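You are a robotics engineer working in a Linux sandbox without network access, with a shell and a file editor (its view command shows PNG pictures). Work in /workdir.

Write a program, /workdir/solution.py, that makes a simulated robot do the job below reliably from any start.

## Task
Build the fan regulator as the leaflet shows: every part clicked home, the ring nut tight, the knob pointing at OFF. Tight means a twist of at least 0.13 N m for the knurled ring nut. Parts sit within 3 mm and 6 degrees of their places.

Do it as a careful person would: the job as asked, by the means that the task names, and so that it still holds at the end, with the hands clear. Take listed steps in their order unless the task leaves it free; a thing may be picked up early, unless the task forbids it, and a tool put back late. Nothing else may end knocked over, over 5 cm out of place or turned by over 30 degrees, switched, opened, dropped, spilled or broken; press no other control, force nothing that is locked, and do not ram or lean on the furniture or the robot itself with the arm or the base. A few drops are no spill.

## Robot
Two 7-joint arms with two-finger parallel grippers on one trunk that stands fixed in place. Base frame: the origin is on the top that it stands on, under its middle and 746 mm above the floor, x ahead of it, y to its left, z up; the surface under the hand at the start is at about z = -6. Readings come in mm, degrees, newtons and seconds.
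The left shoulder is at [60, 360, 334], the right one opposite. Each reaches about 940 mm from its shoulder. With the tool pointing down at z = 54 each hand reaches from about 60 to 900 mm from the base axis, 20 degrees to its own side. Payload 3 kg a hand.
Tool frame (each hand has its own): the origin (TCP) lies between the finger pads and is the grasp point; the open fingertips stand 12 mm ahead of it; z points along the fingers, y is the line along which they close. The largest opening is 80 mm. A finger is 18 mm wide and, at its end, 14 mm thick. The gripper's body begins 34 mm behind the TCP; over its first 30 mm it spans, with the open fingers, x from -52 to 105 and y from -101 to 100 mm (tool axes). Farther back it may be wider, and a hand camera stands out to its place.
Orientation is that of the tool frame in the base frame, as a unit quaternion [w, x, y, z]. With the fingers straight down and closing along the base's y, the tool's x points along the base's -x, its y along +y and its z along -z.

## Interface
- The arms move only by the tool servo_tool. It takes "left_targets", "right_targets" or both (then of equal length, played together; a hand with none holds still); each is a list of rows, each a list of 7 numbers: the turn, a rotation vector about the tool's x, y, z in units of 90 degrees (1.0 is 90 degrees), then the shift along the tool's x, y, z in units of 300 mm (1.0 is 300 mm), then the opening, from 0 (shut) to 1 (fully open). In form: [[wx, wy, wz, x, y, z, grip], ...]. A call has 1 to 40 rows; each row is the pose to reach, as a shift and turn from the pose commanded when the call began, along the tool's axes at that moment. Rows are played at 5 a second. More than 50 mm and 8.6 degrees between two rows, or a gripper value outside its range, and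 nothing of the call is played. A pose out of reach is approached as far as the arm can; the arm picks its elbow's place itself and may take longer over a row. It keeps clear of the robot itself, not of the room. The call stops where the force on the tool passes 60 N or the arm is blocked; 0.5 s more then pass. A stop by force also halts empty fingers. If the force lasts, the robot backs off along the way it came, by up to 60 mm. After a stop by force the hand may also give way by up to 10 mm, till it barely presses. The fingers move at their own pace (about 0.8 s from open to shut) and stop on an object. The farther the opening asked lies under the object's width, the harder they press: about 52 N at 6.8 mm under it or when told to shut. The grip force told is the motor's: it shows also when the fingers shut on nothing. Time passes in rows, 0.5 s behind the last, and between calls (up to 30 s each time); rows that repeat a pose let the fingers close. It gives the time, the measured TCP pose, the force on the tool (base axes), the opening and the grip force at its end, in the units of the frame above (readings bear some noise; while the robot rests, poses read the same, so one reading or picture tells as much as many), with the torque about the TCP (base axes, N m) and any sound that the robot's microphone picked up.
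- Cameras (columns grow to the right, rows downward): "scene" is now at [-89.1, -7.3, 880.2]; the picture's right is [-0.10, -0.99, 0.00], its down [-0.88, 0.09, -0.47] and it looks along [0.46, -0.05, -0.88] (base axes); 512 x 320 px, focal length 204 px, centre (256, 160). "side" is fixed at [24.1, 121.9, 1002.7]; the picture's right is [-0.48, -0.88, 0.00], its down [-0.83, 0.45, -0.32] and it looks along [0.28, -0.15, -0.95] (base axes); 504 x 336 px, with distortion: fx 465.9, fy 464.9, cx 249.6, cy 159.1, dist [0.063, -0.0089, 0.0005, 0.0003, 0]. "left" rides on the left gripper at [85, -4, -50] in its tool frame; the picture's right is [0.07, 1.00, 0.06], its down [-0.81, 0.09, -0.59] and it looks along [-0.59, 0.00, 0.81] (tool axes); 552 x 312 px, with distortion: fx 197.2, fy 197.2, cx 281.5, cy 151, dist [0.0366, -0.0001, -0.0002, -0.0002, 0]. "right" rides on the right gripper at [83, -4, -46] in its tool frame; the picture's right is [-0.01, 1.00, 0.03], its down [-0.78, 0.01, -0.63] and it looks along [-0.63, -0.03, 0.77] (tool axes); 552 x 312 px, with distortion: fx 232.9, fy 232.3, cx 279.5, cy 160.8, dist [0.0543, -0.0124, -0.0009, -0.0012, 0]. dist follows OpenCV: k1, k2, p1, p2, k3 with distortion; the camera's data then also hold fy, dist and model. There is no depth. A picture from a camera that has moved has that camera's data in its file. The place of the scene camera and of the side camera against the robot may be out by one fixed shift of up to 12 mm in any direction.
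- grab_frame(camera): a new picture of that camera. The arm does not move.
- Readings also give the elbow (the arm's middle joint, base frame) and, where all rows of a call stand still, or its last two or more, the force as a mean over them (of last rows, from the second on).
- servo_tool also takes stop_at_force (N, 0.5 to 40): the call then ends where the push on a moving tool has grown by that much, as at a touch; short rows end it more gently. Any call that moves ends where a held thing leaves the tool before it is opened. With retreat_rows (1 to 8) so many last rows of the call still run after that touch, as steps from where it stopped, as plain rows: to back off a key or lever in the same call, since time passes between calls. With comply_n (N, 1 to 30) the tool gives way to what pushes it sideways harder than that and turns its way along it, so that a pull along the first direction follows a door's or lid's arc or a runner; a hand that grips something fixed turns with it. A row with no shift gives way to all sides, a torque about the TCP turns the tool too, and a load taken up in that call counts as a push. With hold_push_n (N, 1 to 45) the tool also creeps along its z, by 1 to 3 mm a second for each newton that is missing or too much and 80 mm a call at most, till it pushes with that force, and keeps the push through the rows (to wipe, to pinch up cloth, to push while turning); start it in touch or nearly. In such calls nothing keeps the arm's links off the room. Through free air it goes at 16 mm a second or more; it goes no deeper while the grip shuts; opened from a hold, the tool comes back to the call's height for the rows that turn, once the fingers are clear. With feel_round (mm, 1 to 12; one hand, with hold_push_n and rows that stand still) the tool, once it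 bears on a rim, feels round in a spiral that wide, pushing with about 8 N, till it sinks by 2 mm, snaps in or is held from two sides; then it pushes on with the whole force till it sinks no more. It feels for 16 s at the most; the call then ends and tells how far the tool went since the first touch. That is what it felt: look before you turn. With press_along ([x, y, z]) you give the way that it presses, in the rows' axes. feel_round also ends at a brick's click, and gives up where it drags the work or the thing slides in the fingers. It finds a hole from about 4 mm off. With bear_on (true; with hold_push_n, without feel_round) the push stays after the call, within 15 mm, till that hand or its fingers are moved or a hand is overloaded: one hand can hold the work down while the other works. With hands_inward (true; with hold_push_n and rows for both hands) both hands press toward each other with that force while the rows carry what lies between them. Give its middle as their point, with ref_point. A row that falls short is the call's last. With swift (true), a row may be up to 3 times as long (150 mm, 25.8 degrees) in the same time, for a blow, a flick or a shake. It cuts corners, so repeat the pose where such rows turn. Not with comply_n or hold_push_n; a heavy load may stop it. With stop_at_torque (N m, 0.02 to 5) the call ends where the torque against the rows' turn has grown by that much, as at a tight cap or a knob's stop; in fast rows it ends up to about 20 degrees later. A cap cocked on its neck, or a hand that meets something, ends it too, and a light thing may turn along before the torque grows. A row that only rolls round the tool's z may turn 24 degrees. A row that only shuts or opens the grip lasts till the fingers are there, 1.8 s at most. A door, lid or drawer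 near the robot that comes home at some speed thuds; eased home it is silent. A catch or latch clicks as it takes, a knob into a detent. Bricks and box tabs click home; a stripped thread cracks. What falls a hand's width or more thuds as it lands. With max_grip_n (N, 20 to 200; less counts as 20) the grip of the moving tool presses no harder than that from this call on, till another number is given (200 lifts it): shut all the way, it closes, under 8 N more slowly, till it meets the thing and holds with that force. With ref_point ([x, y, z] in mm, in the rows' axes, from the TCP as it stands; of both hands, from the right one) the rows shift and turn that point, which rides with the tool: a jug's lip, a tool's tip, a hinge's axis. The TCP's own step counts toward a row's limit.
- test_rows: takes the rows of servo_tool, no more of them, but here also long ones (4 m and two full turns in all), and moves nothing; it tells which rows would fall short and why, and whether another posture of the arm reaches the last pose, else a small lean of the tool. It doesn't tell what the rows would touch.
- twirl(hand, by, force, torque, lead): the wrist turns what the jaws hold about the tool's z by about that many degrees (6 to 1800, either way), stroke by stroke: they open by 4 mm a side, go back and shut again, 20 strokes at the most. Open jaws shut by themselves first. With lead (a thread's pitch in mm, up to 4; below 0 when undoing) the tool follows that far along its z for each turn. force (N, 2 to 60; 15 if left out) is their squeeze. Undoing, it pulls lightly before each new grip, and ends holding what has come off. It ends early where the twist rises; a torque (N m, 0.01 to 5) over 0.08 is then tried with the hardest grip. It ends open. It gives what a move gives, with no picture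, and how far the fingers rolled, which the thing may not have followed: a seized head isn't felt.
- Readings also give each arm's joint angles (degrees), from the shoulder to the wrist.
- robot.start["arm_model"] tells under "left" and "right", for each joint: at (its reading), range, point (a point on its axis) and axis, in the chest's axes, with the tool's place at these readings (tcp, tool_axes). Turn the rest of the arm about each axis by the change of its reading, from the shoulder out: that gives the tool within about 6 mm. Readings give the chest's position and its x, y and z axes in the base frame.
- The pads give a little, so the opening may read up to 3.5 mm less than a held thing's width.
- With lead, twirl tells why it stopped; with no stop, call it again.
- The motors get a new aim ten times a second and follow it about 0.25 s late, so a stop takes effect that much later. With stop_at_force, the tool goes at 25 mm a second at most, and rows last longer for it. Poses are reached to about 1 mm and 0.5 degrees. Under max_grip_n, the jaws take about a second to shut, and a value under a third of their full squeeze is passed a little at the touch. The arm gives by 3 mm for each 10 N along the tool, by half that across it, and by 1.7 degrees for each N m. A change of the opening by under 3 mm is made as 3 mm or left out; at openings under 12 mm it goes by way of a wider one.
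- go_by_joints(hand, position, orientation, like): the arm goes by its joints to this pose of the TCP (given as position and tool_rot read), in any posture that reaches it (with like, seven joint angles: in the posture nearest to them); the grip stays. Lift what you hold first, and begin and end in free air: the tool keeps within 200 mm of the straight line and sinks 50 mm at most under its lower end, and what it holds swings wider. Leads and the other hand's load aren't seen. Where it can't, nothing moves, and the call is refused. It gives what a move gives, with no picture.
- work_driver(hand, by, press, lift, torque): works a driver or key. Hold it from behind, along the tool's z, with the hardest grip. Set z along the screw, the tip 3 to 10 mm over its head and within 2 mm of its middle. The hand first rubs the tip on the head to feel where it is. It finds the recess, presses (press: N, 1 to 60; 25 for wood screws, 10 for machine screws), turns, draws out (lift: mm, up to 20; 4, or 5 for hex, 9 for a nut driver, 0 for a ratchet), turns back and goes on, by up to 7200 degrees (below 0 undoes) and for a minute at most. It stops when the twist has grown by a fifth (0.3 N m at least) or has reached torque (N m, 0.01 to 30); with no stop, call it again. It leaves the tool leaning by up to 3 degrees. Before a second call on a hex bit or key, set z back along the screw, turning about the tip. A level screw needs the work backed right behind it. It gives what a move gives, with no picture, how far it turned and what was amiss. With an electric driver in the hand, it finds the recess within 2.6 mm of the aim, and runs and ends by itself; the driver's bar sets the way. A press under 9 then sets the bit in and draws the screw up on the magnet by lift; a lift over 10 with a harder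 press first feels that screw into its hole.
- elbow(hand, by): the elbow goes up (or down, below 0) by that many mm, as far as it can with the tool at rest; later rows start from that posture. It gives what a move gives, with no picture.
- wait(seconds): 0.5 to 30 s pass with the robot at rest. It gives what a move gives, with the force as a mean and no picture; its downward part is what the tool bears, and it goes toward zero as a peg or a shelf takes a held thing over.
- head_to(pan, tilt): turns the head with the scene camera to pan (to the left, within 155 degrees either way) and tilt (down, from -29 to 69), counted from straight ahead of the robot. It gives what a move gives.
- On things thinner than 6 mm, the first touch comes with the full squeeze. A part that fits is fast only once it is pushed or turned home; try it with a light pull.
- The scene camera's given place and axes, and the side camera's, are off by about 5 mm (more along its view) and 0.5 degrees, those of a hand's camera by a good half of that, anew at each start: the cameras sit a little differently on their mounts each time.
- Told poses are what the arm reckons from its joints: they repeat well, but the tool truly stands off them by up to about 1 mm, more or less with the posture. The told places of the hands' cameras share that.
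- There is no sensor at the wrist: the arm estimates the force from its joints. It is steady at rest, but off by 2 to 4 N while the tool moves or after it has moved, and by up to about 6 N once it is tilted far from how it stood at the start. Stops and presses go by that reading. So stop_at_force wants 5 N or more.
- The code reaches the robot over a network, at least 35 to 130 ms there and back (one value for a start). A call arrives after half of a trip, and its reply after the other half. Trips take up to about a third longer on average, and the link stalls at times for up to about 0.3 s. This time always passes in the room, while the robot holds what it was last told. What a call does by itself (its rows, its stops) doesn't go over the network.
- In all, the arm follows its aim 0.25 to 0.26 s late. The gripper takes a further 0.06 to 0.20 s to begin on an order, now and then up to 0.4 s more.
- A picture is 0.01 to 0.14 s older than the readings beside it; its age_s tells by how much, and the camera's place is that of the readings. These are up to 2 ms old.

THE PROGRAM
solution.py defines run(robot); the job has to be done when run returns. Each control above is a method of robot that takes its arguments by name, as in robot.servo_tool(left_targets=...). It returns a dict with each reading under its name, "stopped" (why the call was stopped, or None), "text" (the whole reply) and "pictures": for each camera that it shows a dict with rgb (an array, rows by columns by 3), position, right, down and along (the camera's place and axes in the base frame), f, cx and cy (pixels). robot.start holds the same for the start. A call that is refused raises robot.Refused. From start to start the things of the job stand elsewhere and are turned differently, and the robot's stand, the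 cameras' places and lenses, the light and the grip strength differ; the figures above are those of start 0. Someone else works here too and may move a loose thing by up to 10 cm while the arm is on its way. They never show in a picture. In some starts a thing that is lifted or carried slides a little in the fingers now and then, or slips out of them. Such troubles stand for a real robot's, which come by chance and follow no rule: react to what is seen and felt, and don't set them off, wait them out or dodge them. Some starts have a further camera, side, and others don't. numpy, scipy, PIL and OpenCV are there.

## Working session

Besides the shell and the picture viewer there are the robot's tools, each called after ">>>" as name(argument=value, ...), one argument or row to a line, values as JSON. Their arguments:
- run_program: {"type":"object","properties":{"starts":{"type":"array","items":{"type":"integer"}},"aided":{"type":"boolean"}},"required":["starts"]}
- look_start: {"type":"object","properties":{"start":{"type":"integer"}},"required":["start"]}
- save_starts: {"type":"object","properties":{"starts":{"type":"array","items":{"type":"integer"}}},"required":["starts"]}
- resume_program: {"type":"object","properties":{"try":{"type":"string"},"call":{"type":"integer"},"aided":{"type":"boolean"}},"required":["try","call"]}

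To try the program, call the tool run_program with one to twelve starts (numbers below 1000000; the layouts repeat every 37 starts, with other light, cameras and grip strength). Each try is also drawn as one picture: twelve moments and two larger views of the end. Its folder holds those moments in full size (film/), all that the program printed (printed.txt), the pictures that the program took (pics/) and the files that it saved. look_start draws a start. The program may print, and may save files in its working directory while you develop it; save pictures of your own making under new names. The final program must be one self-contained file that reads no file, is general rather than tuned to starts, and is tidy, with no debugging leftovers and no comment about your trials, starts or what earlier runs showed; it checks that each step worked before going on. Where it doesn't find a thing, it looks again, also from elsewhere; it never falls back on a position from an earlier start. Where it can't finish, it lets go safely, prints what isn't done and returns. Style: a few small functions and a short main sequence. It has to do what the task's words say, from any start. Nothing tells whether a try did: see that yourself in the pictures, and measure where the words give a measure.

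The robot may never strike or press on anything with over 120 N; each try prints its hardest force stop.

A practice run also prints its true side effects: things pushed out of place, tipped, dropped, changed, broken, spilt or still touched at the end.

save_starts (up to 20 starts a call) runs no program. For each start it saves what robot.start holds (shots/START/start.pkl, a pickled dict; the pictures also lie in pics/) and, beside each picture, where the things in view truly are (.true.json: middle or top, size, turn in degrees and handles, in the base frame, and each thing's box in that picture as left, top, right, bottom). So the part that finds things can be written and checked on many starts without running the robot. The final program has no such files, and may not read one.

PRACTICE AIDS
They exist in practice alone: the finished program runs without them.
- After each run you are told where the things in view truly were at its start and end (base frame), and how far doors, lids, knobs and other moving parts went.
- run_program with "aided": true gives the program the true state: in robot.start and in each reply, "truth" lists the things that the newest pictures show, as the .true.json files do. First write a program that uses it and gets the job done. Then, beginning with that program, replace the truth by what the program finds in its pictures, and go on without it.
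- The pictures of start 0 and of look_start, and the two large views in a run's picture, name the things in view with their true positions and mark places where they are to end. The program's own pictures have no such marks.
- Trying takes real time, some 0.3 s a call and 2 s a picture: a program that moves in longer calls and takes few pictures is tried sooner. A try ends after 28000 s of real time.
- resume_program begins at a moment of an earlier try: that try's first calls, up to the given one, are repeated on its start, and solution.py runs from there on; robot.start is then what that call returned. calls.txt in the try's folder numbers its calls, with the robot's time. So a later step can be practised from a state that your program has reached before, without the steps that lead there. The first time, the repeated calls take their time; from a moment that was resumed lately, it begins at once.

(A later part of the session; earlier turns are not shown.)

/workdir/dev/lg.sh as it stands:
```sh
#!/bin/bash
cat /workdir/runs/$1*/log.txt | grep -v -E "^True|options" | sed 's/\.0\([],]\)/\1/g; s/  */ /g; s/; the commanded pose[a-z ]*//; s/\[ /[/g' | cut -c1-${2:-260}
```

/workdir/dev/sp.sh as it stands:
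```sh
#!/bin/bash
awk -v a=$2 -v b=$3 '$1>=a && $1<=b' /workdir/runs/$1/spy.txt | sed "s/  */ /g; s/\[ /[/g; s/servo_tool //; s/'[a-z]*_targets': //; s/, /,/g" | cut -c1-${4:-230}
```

```bash
cd /workdir/runs; sed 's/\.0\([],) ]\)/\1/g; s/, /,/g; s/  */ /g' 052*/log.txt; cd ../dev; ./lg.sh 051_start1008 200 | grep -vE " short |ELBOW| stock " | sed -n '/^small capacitor t/,/^medium/p'
```

```text
 back [ 0.6 -0.5 67.9] [-1.1,2,-0.8] 30.3 0.1 [ 36 30 -80] 
 full [-0.6 0.2 67.7] [-0.6,1.9,0.4] 20.7 35.3 [ 37 28 -81] 
 20N [ 0.3 -0.1 67. ] [-1.4,1.6,1] 21.1 20.1 [ 36 29 -82] 
 pos [ 0.1 0.3 67. ] [-0.6,1.1,1.3] 21 20.6 [ 37 28 -81] 
 full [-0.2 -0.1 67.9] [0.2,1.3,1.1] 20.6 34.9 [ 37 29 -81] 
 20N [ 0.5 0.2 68.1] [0.3,1.3,1] 20.8 20.4 [ 36 29 -82] 
 pos [-0.3 0. 67.6] [0,0.9,0.4] 21.1 20.4 [ 36 29 -82] 
 grip [-0.3 -0.1 67.4] [-0.3,0.6,0.6] 21 19.8 [ 37 28 -81] 
 ROLL [ 0.1 -0.4 67.5] [0.8,-0.7,1.3] 21 20.3 [117 -54 119] pop 
 open [ 0.1 -0.1 66.4] [-0.7,1.3,0.2] 30 0 [117 -54 119] 
 [308.5,181.7,66.4] [-0.7,1.3,0.2] 30 [117,51,-54,112,57,49,119] [([309,182,44],-88,0),([309,182,59],96,0)] 
 heard snap [308.8,182.5,78.7] 0 [-1.2,0.5,0.8]
 back [-0.3 0.4 91.9] [0.3,0.3,0.4] 30 0 [ 82 -16 -116] 
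 full [ 0.1 0.6 66.8] [0,1.3,1.1] 20.1 35.2 [ 80 -14 -117] 
 20N [ 0. 0. 66.5] [0.1,1,1.1] 20.4 20.2 [ 80 -14 -117] 
 pos [ 0. 0.3 66.6] [0.3,0.7,0.8] 20.1 32.7 [ 80 -14 -117] stopped in row 1 (right hand): the held 
 full [ 0. 0.3 66.6] [0.3,0.6,0.4] 20 35.4 [ 80 -14 -117] 
 20N [ 0.2 0.3 66.7] [-0.4,0.4,1] 20.4 20.2 [ 80 -14 -117] 
 pos [-0.1 0.1 66.7] [-0.8,1.1,-1.8] 20.2 32.6 [ 80 -14 -117] 
 grip [-0.2 0. 67.2] [-1.1,1,0.4] 20.2 20.3 [ 80 -14 -117] 
 ROLL [ 0.3 -0.2 66.1] [0.8,0.7,0.8] 20.2 20.3 [117 -54 118] 
 open [ 0.2 -0.1 66.1] [-0.6,0.7,0.6] 30.2 0.1 [117 -54 118] 
 [308.6,181.7,66.1] [-0.6,0.7,0.6] 30.2 [117,51,-54,112,58,49,118] [([309,182,43],-88,0),([309,182,56],-164,0)] 
 back [-0.1 -0.1 66.2] [-1.8,0.3,0.4] 30.2 0 [ 78 -12 -116] 
 full [-0.7 -0.4 65.6] [-3.3,1.8,0.9] 19.4 34.6 [ 78 -12 -115] 
 20N [ 0. 0.1 66.1] [-1.7,1.3,0.4] 19.5 20.6 [ 78 -12 -116] 
 pos [ 0. 0.1 66. ] [-1.6,1.3,0.2] 20.5 0.1 [ 78 -12 -116] 
 full [-0.3 -0.1 65.6] [-1.9,1.2,0.4] 19.5 34.7 [ 78 -12 -116] 
 20N [ 0.6 0.2 65.7] [-2.4,1.2,0.5] 19.5 20.4 [ 77 -12 -116] 
 pos [ 0.6 0.2 65.7] [-2.4,1.8,0.6] 20.5 0.1 [ 77 -12 -116] 
 grip [ 0.6 0. 65.8] [-1.9,1.1,0.3] 19.8 16.9 [ 77 -12 -116] 
 ROLL [ 0.3 0.3 64.5] [-1.7,0.1,0.4] 19.8 17.7 [117 -54 118] 
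 open [ 0.3 0.4 64.5] [-2.3,0.7,0.4] 29.8 0.1 [117 -54 118] 
 [308.7,182.2,64.5] [-2.3,0.7,0.4] 29.8 [117,52,-54,112,58,49,118] [([309,181,43],-89,0),([309,181,55],-65,0)] 
 back [ 0.3 0.1 65. ] [-1.1,1.6,-0.3] 29.8 0.1 [ 78 -12 -116] 
 full [ 0.5 -0.3 64.5] [-0.7,2.1,0.5] 20.1 34.6 [ 78 -12 -116] 
 20N [ 0.1 0. 64.6] [-1.1,0.8,0.3] 20.6 21.2 [ 78 -12 -115] 
 pos [ 0.4 0. 64.8] [-1,0.3,0] 20.1 32.5 [ 78 -12 -116] stopped in row 1 (right hand): the held 
 full [ 0.4 0. 64.8] [-1,0.1,-0.2] 20.1 34.7 [ 78 -12 -116] 
 20N [-0.1 -0.1 64.6] [-0.6,0.6,0] 20.4 20.1 [ 78 -12 -116] 
 pos [-0.1 -0.2 64.6] [-0.3,0.5,0.2] 20.1 32.2 [ 78 -12 -116] stopped in row 1 (right hand): the held 
 grip [-0.1 -0.1 64.6] [-0.5,0.5,-0.2] 20.3 20.4 [ 78 -12 -116] 
 ROLL [-0.1 -0.1 63.9] [-0.2,-1,-0.6] 20.3 20.3 [117 -54 118] 
 open [-0.1 0. 63.8] [-0.5,0,-0.7] 30.3 0.1 [117 -54 118] 
 [308.3,181.8,63.8] [-0.5,0,-0.7] 30.3 [117,52,-54,112,58,48,118] [([309,182,43],-88,0),([309,182,54],34,0)] 
 back [-0.2 -0.2 63.7] [-1.1,1,0.4] 30.3 0 [ 78 -12 -116] 
 full [ 0.2 0.1 63.9] [-0.3,1,1.3] 20.6 35.4 [ 77 -12 -116] 
 20N [ 0.3 0. 63.8] [-0.6,0.9,1.4] 20.8 20.1 [ 77 -11 -116] 
 pos [ 0. 0.4 63.8] [-2.3,1,1.6] 20.7 34.1 [ 77 -12 -116] 
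 full [-0.2 0.1 63.7] [-1.6,1.4,1.2] 20.5 35.3 [ 77 -11 -116] 
 20N [ 0. 0. 63.6] [-1.5,1.5,0.9] 20.8 20.4 [ 77 -12 -115] 
 pos [ 0. 0. 63.6] [-1.6,1.4,0.9] 20.6 33.1 [ 77 -12 -115] 
 grip [-0.1 -0.2 63.7] [-1.7,1.1,1.3] 20.8 20.5 [ 77 -11 -115] 
 ROLL [ 0.8 0.1 62.9] [-1.3,1.5,-0.1] 20.8 20.4 [116 -53 118] 
 open [-0.2 -0.2 63.2] [-1.5,1.2,0.3] 29.8 0 [116 -53 118] 
 [308.2,181.6,63.2] [-1.5,1.2,0.3] 29.8 [116,51,-53,112,57,48,118] [([309,181,43],-89,0),([309,181,53],135,0)] 
 back [ 0.5 0.2 62.8] [-0.1,0.8,0.4] 29.8 0.1 [ 76 -10 -115] 
 full [-0.1 -0.3 62.4] [-1,0.8,0.3] 20.5 34.8 [ 75 -10 -115] 
 20N [-0.1 0.1 62.7] [0,0.3,0.1] 20.7 20.6 [ 76 -10 -115] 
 pos [-0.1 0. 62.6] [0.3,0.6,0] 20.5 33.1 [ 75 -10 -115] stopped in row 1 (right hand): the held 
 full [-0.1 0.3 62.8] [-0.8,1.5,0.4] 20.5 34.8 [ 76 -10 -115] 
 20N [-0.1 0.3 62.8] [0,0.3,0.3] 20.7 20.7 [ 76 -10 -115] 
 pos [ 0.1 -0.5 62.8] [-1.3,1.2,0.4] 20.7 33.5 [ 75 -9 -115] 
 grip [ 0.1 -0.4 62.5] [-0.7,0.9,0.4] 20.8 20.3 [ 75 -10 -115] 
 ROLL [ 0.2 -0.6 61.7] [-1.3,0.9,1.3] 20.7 19.3 [116 -53 117] 
 open [ 0.2 -0.6 61.6] [-1.6,0.6,0.8] 30.7 0.1 [116 -52 117] 
 [308.6,181.2,61.6] [-1.6,0.6,0.8] 30.7 [116,51,-52,113,57,47,117] [([309,181,43],-88,0),([309,181,52],-125,0)] 
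 back [-0.2 -0.1 61.6] [0.3,1.6,-0.2] 30.7 0 [ 76 -10 -115] 
 full [-0.1 -0.2 61.5] [-0.6,1.6,0.3] 19.6 35.5 [ 75 -10 -115] 
 20N [ 0.1 0.3 61.9] [-0.1,1.8,-0.2] 19.7 20 [ 76 -10 -115] 
 pos [ 0.1 0.3 61.9] [-0.2,1.5,-0.4] 20.8 0.2 [ 76 -10 -115] 
 full [-0.6 -0.6 61.7] [0.6,3.4,1] 19.5 34.5 [ 75 -9 -115] 
 20N [ 0.6 0. 61.6] [0.2,0.8,0.4] 20 20.7 [ 75 -10 -115] 
 pos [ 0.2 -0.2 61.8] [0,1.2,0.9] 21 0.1 [ 75 -10 -114] 
 grip [ 0.3 -0.3 61.8] [-0.2,1.4,1.5] 19.7 20.9 [ 75 -9 -115] 
 ROLL [ 0. 0.2 60.9] [0.4,1,0.4] 19.6 19.7 [116 -52 117] 
 open [ 0. 0.3 60.9] [-0.4,1.8,0.4] 29.6 0.1 [116 -52 117] 
 [308.4,182.1,60.9] [-0.4,1.8,0.4] 29.6 [116,51,-52,112,57,47,117] [([309,182,43],-88,0),([309,182,51],-22,0)] 
small capacitor t378 call 211
 locate ['r39', 'r41'] q0.90 a0.97 @[371.1 205.7 9.7] tilt 90
 picked right tilt 0->-0 cost 0.2 w 13.3/14.4 t405 call 229
 put down [0.03 0.18 -0.46] [0.4 1.5 -1.2] 0.0
 locate ['r42', 'r44'] q0.00 a0.00 none
 FAILED the small capacitor is not where it seemed to be t430 call 247
 host 3 q0.90/0.90 [0.1 -0.1] [0.]
 locate ['r45', 'r47'] q0.36 a-1.00 @[360.2 65.8 26.8] tilt 0
 untwist right [58. -16. -33. 69. -11. 124. 20.] 
 locate ['l56', 'l58'] q0.83 a0.76 @[369.4 205.4 10.4] tilt 90
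 picked left tilt 25->50 cost -3.1 w 16.0/16.9 t527 call 308
 stopped stopped in row 4 (left hand): the held thing left the tool[374.3 184.3 116.5] [12.6 6. 20.2 146.3 -14.8 53.8 -176.6]
 FAILED the arm was stopped on its way t530 call 311
 host 3 q0.83/0.83 [0.3 -0. ] [-0.]
 locate ['l59', 'l61'] q0.28 a-1.00 @[359. 63.7 27.5] tilt 15
 untwist left [33. -13. -17. 69. -4. 123. 14.] 
 locate ['r70', 'r72'] q0.94 a0.93 @[392.3 173.3 10. ] tilt 90
 picked right tilt 0->0 cost 1.3 w 13.3/14.4 t635 call 377
 locate ['r73', 'r75'] q0.88 a0.97 @[273.5 -62.1 9.8] tilt 90
 picked right tilt 25->50 cost -3.1 w 16.0/16.9 t678 call 403
 locate ['r76', 'r78'] q0.85 a0.97 @[319.4 -127.5 9.9] tilt 90
 picked right tilt 0->0 cost 0.2 w 13.3/14.4 t724 call 430
 locate ['r79', 'r81'] q0.89 a0.98 @[321.2 -43.2 9.6] tilt 90
 picked right tilt 25->50 cost -3.1 w 16.0/16.9 t757 call 451
 PARK BY JOINTS right [249.9 -90.9 74.6] [-15.8 7.1 61.9 166.5 -31.4 11.9 -73.6]
 untwist right [-82. 50. 139. 157. -32. 68. -68.] UNWIND ODD [-1.5 -2.3 10.6 48.4 0.7 133.8 9.6]
 locate ['r82', 'r84'] q0.77 a0.99 @[262.1 -97.7 12.7] tilt 0
 picked right tilt 0->0 cost -7.6 FINAL w 16.3/16.9 t816 call 479
 load 85 q0.74/0.74 [-0.01 0. 0.43] [-0. 0.1 -0. ] @[359.5 65.4 86.2] tilt 0
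 host 1 q0.37/0.88 [-5.3 -2. ] [0.4]
 touch [-0.2 -0.1 1.1] [1.2 1.9 1.8] 86 @[355.1 63.2 26.8] tilt 0
 press 40.4/5 40.4/5 39.3/11 snap
 host 3 q0.86/0.86 [-0.3 -0.1] [0.1]
 inspect 87 q0.84/0.84 [0.1 0.2 -0.2] [0.3 1.2 -1.9] snap @[354.9 63.1 26.6] tilt 1
 FITTED seated
medium capacitor t854 call 506
```

```bash
cd /workdir/dev; ./sp.sh 051_start1008 400 470 170 | cut -c1-170; ./lg.sh 051_start1008 220 | sed -n '/t757 call 451/,/r82/p'
```

```text
401 t675 r {25} [276.1,-66.8,75.1] [-1.0,2.2,-0.5] [-0.32,0.01,-0.04] 32.6 0.1 [30,7,23,158,74,21,-139] 
402 t678 r {7,'stop_at_force': 8} [276.0,-66.2,21.5] [0.1,1.6,0.5] [-0.24,-0.04,0.09] 32.6 0.1 [32,20,21,152,87,16,-155] 
403 t679 r {1} [275.7,-66.2,21.6] [0.1,2.0,0.9] [-0.35,-0.06,0.06] 16.0 53.2 [32,20,21,152,88,16,-156] 
404 t680 r {4} [275.5,-66.4,76.2] [0.2,2.3,-0.9] [-0.33,0.16,-0.03] 16.0 53.0 [32,7,21,158,75,21,-140] 
406 t684 r {17} [311.6,-111.4,75.9] [0.7,2.1,-1.2] [-0.21,0.1,-0.14] 16.0 53.6 [45,18,16,144,-52,64,-15] 
407 t687 r {7,'stop_at_force': 8} [311.3,-111.9,21.6] [1.5,1.8,2.3] [-0.33,0.11,-0.17] 16.0 53.5 [46,28,14,141,-57,62,-9] 
408 t688 r {1} [310.2,-111.7,21.6] [1.5,1.7,0.3] [-0.14,0.04,-0.09] 16.0 53.5 [46,28,14,141,-57,62,-9] 
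409 t689 r {1} [310.3,-111.8,21.6] [0.8,1.5,-0.6] [-0.2,0.07,-0.14] 25.2 0.0 [46,28,14,140,-57,62,-9] 
410 t691 r {4} [310.6,-112.3,74.2] [-0.2,2.1,-1.2] [-0.35,-0.1,-0.25] 25.2 0.2 [45,18,16,144,-52,65,-15] 
411 t692 r {1} [310.3,-112.0,74.3] [-0.3,2.3,-1.2] [-0.31,-0.15,-0.26] 0.0 40.7 [45,18,16,144,-52,65,-15] 
412 t693 r {1} [310.3,-112.0,74.2] [-0.3,2.4,-1.2] [-0.32,-0.15,-0.27] 79.9 0.1 [45,18,16,144,-52,65,-15] 
414 t699 r {17} [323.1,-110.9,74.9] [1.2,1.6,0.1] [-0.27,0.04,-0.05] 79.9 0.0 [31,6,11,162,-6,12,-13] 
417 t704 r {18} [303.0,-119.1,74.0] [1.2,1.1,-1.0] [-0.35,0.19,-0.22] 79.9 0.1 [12,5,29,166,-12,10,-127] 
420 t710 r {30} [321.4,-126.8,74.6] [-0.5,1.7,-1.0] [-0.39,-0.2,-0.05] 79.9 0.1 [34,5,6,164,-4,11,41] 
421 t712 r {7} [324.9,-127.9,74.3] [0.9,1.3,-1.0] [-0.47,0.08,-0.14] 79.9 0.0 [38,5,3,164,0,12,71] 
424 t718 r {12} [319.7,-127.2,72.1] [0.4,1.8,-1.0] [-0.17,-0.08,-0.03] 29.9 0.1 [29,5,11,164,-4,11,14] 
425 t720 r {7,'stop_at_force': 8} [319.5,-127.6,19.9] [0.1,1.6,-1.6] [-0.3,-0.13,-0.22] 29.9 0.1 [38,18,0,162,-14,0,21] 
426 t721 r {1} [319.2,-127.9,19.6] [-0.4,1.8,-1.9] [-0.3,-0.16,-0.25] 29.9 0.0 [39,18,0,162,-14,0,21] 
427 t722 r {1} [319.2,-127.8,19.6] [-0.4,1.8,-1.9] [-0.3,-0.16,-0.26] 29.9 0.1 [39,18,0,162,-14,0,21] 
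428 t723 r {1} [319.8,-127.2,19.4] [-0.7,2.6,-2.2] [-0.45,-0.22,-0.18] 29.9 0.0 [37,18,1,161,-14,1,20] 
429 t724 r {1} [319.7,-127.2,19.2] [-1.0,2.3,-2.2] [-0.42,-0.26,-0.18] 29.9 0.0 [37,18,1,161,-14,1,20] 
430 t725 r {1} [319.5,-127.2,19.2] [-0.7,3.0,-1.8] [-0.52,-0.22,-0.25] 13.3 53.0 [39,18,0,162,-14,0,21] 
431 t726 r {4} [319.3,-127.6,73.1] [1.1,1.7,-1.7] [-0.38,0.07,-0.16] 13.3 53.0 [30,5,11,165,-6,10,15] 
433 t728 r {5} [321.8,-43.6,73.2] [0.3,1.7,-1.3] [-0.37,-0.15,-0.07] 13.3 53.3 [37,11,12,153,-8,16,26] 
434 t731 r {7,'stop_at_force': 8} [321.0,-43.7,19.5] [1.3,2.5,0.3] [-0.27,0.19,-0.11] 13.3 52.9 [44,22,4,151,-11,7,28] 
435 t732 r {1} [321.1,-43.6,19.4] [1.3,2.8,0.2] [-0.36,0.16,-0.14] 22.4 0.0 [44,22,4,151,-11,7,28] 
436 t734 r {4} [320.7,-44.4,72.3] [0.6,0.2,-0.9] [-0.31,0.07,-0.22] 22.4 0.1 [39,11,10,154,-6,15,25] 
437 t735 r {1} [320.8,-44.2,72.2] [0.6,0.2,-1.0] [-0.29,0.08,-0.22] 0.0 38.3 [39,11,10,154,-6,15,25] 
438 t736 r {1} [320.8,-44.2,72.1] [0.6,0.3,-0.8] [-0.33,0.07,-0.21] 79.9 0.1 [39,11,10,154,-6,15,25] 
440 t739 r {3} [331.5,-39.4,72.4] [-1.0,1.4,-0.5] [-0.23,-0.15,-0.03] 79.9 0.2 [39,12,9,152,-7,16,25] 
443 t744 r {22} [311.8,-37.0,72.5] [1.9,3.4,0.2] [-0.51,0.23,-0.25] 79.9 0.0 [16,14,31,153,-25,17,-80] 
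446 t748 r {14} [333.9,-23.0,81.5] [-0.2,2.4,-0.6] [-0.14,-0.05,-0.16] 79.9 0.1 [7,24,42,135,-21,50,-143] 
449 t754 r {17} [324.3,-48.4,75.0] [1.2,1.8,-1.4] [-0.36,0.26,0.0] 33.3 0.0 [-16,22,59,155,33,11,-113] 
450 t756 r {7,'stop_at_force': 8} [323.4,-47.4,21.7] [1.2,0.6,-0.4] [-0.17,0.17,0.08] 33.3 0.0 [-6,33,48,152,28,2,-114] 
451 t758 r {1} [323.3,-47.5,21.8] [1.1,0.9,-0.4] [-0.15,0.16,0.12] 16.0 52.5 [-6,33,48,152,29,2,-114] 
452 t759 r {4} [323.6,-47.5,75.4] [1.4,1.6,-2.4] [-0.08,0.22,0.04] 16.0 52.9 [-16,21,59,155,34,12,-113] 
453 t760 elbow r {'by': 150} [323.9,-47.6,75.4] [1.4,1.5,-1.8] [-0.22,0.12,0.04] 16.0 52.3 [-10,19,55,154,42,14,-120] 
455 t766 r {23} [269.8,-96.9,76.1] [-0.2,1.7,-0.8] [0.02,0.04,0.11] 16.0 52.6 [4,23,32,141,19,62,23] 
456 t769 r {7,'stop_at_force': 8} [269.6,-97.7,22.4] [0.5,1.7,-0.7] [0.06,0.09,0.15] 16.0 53.6 [6,32,29,139,16,56,23] 
457 t769 r {1} [269.5,-97.7,22.6] [0.4,1.8,-0.8] [0.05,0.09,0.15] 16.0 53.5 [6,32,29,139,16,56,23] 
458 t770 r {1} [270.1,-97.7,21.9] [0.1,2.2,-1.0] [0.09,0.14,0.09] 16.0 52.9 [7,32,28,138,15,56,23] 
459 t771 r {1} [270.1,-97.7,21.9] [0.1,2.4,-1.0] [0.04,0.14,0.14] 25.2 0.0 [7,32,28,138,15,56,23] 
460 t773 r {4} [270.1,-97.7,74.4] [1.3,1.7,-1.6] [0.13,0.22,-0.06] 25.2 0.1 [4,23,32,141,19,62,23] 
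461 t774 r {1} [270.1,-97.6,74.4] [1.3,1.7,-1.7] [0.14,0.23,-0.06] 0.0 41.1 [4,23,32,141,19,62,23] 
462 t775 r {1} [270.1,-97.6,74.4] [1.3,1.5,-1.6] [0.15,0.22,-0.07] 79.9 0.1 [4,23,32,141,19,62,23] 
464 t780 r {12} [271.3,-93.0,74.4] [1.1,2.8,-1.5] [-0.54,0.17,0.07] 79.9 0.1 [10,5,37,166,-18,11,35] 
467 t786 r {22} [249.9,-90.9,74.6] [0.6,1.5,-1.2] [-0.26,0.0,-0.16] 79.9 0.1 [-16,7,62,166,-31,12,-74] 
469 t789 r {6} [250.8,-91.5,301.1] [0.7,2.1,-0.5] [-0.31,0.09,-0.24] 79.9 0.1 [-82,50,139,157,-32,68,-68] {'the right forearm leant on something,up to 10 N': ''}
470 t794 go_by_joints r {'position': [432.45249743301775,-294.36161249468796,771.7871050341273],'orientation': [0,0,1,0],'like': [10,-2,0,48,0,134,10]} [432.5,-294.4,771.
 picked right tilt 25->50 cost -3.1 w 16.0/16.9 t757 call 451
 ELBOW right [-15.8 7.1 61.9 166.5 -31.4 11.9 -73.6] [432.45 -294.36 731.79] [10. -12.29 0. 69.27 0. 123.02 10. ] [-66. -24. 46. 68. 21. 127. -9.]
 ELBOW right [-15.8 7.1 61.9 166.5 -31.4 11.9 -73.6] [432.45 -294.36 731.79] [10. -12.29 0. 69.27 0. 123.02 10. ] [-103. 20. 137. 68. -17. 126. 25.]
 ELBOW right [-15.8 7.1 61.9 166.5 -31.4 11.9 -73.6] [432.45 -294.36 731.79] [10. -12.29 0. 69.27 0. 123.02 10. ] [-106. 20. 138. 69. -16. 125. 24.]
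 ELBOW right [-15.8 7.1 61.9 166.5 -31.4 11.9 -73.6] [432.45 -294.36 731.79] [10. -12.29 0. 69.27 0. 123.02 10. ] [-108. 19. 139. 69. -15. 125. 24.]
 PARK BY JOINTS right [249.9 -90.9 74.6] [-15.8 7.1 61.9 166.5 -31.4 11.9 -73.6]
 untwist right [-82. 50. 139. 157. -32. 68. -68.] UNWIND ODD [-1.5 -2.3 10.6 48.4 0.7 133.8 9.6]
 locate ['r82', 'r84'] q0.77 a0.99 @[262.1 -97.7 12.7] tilt 0
```

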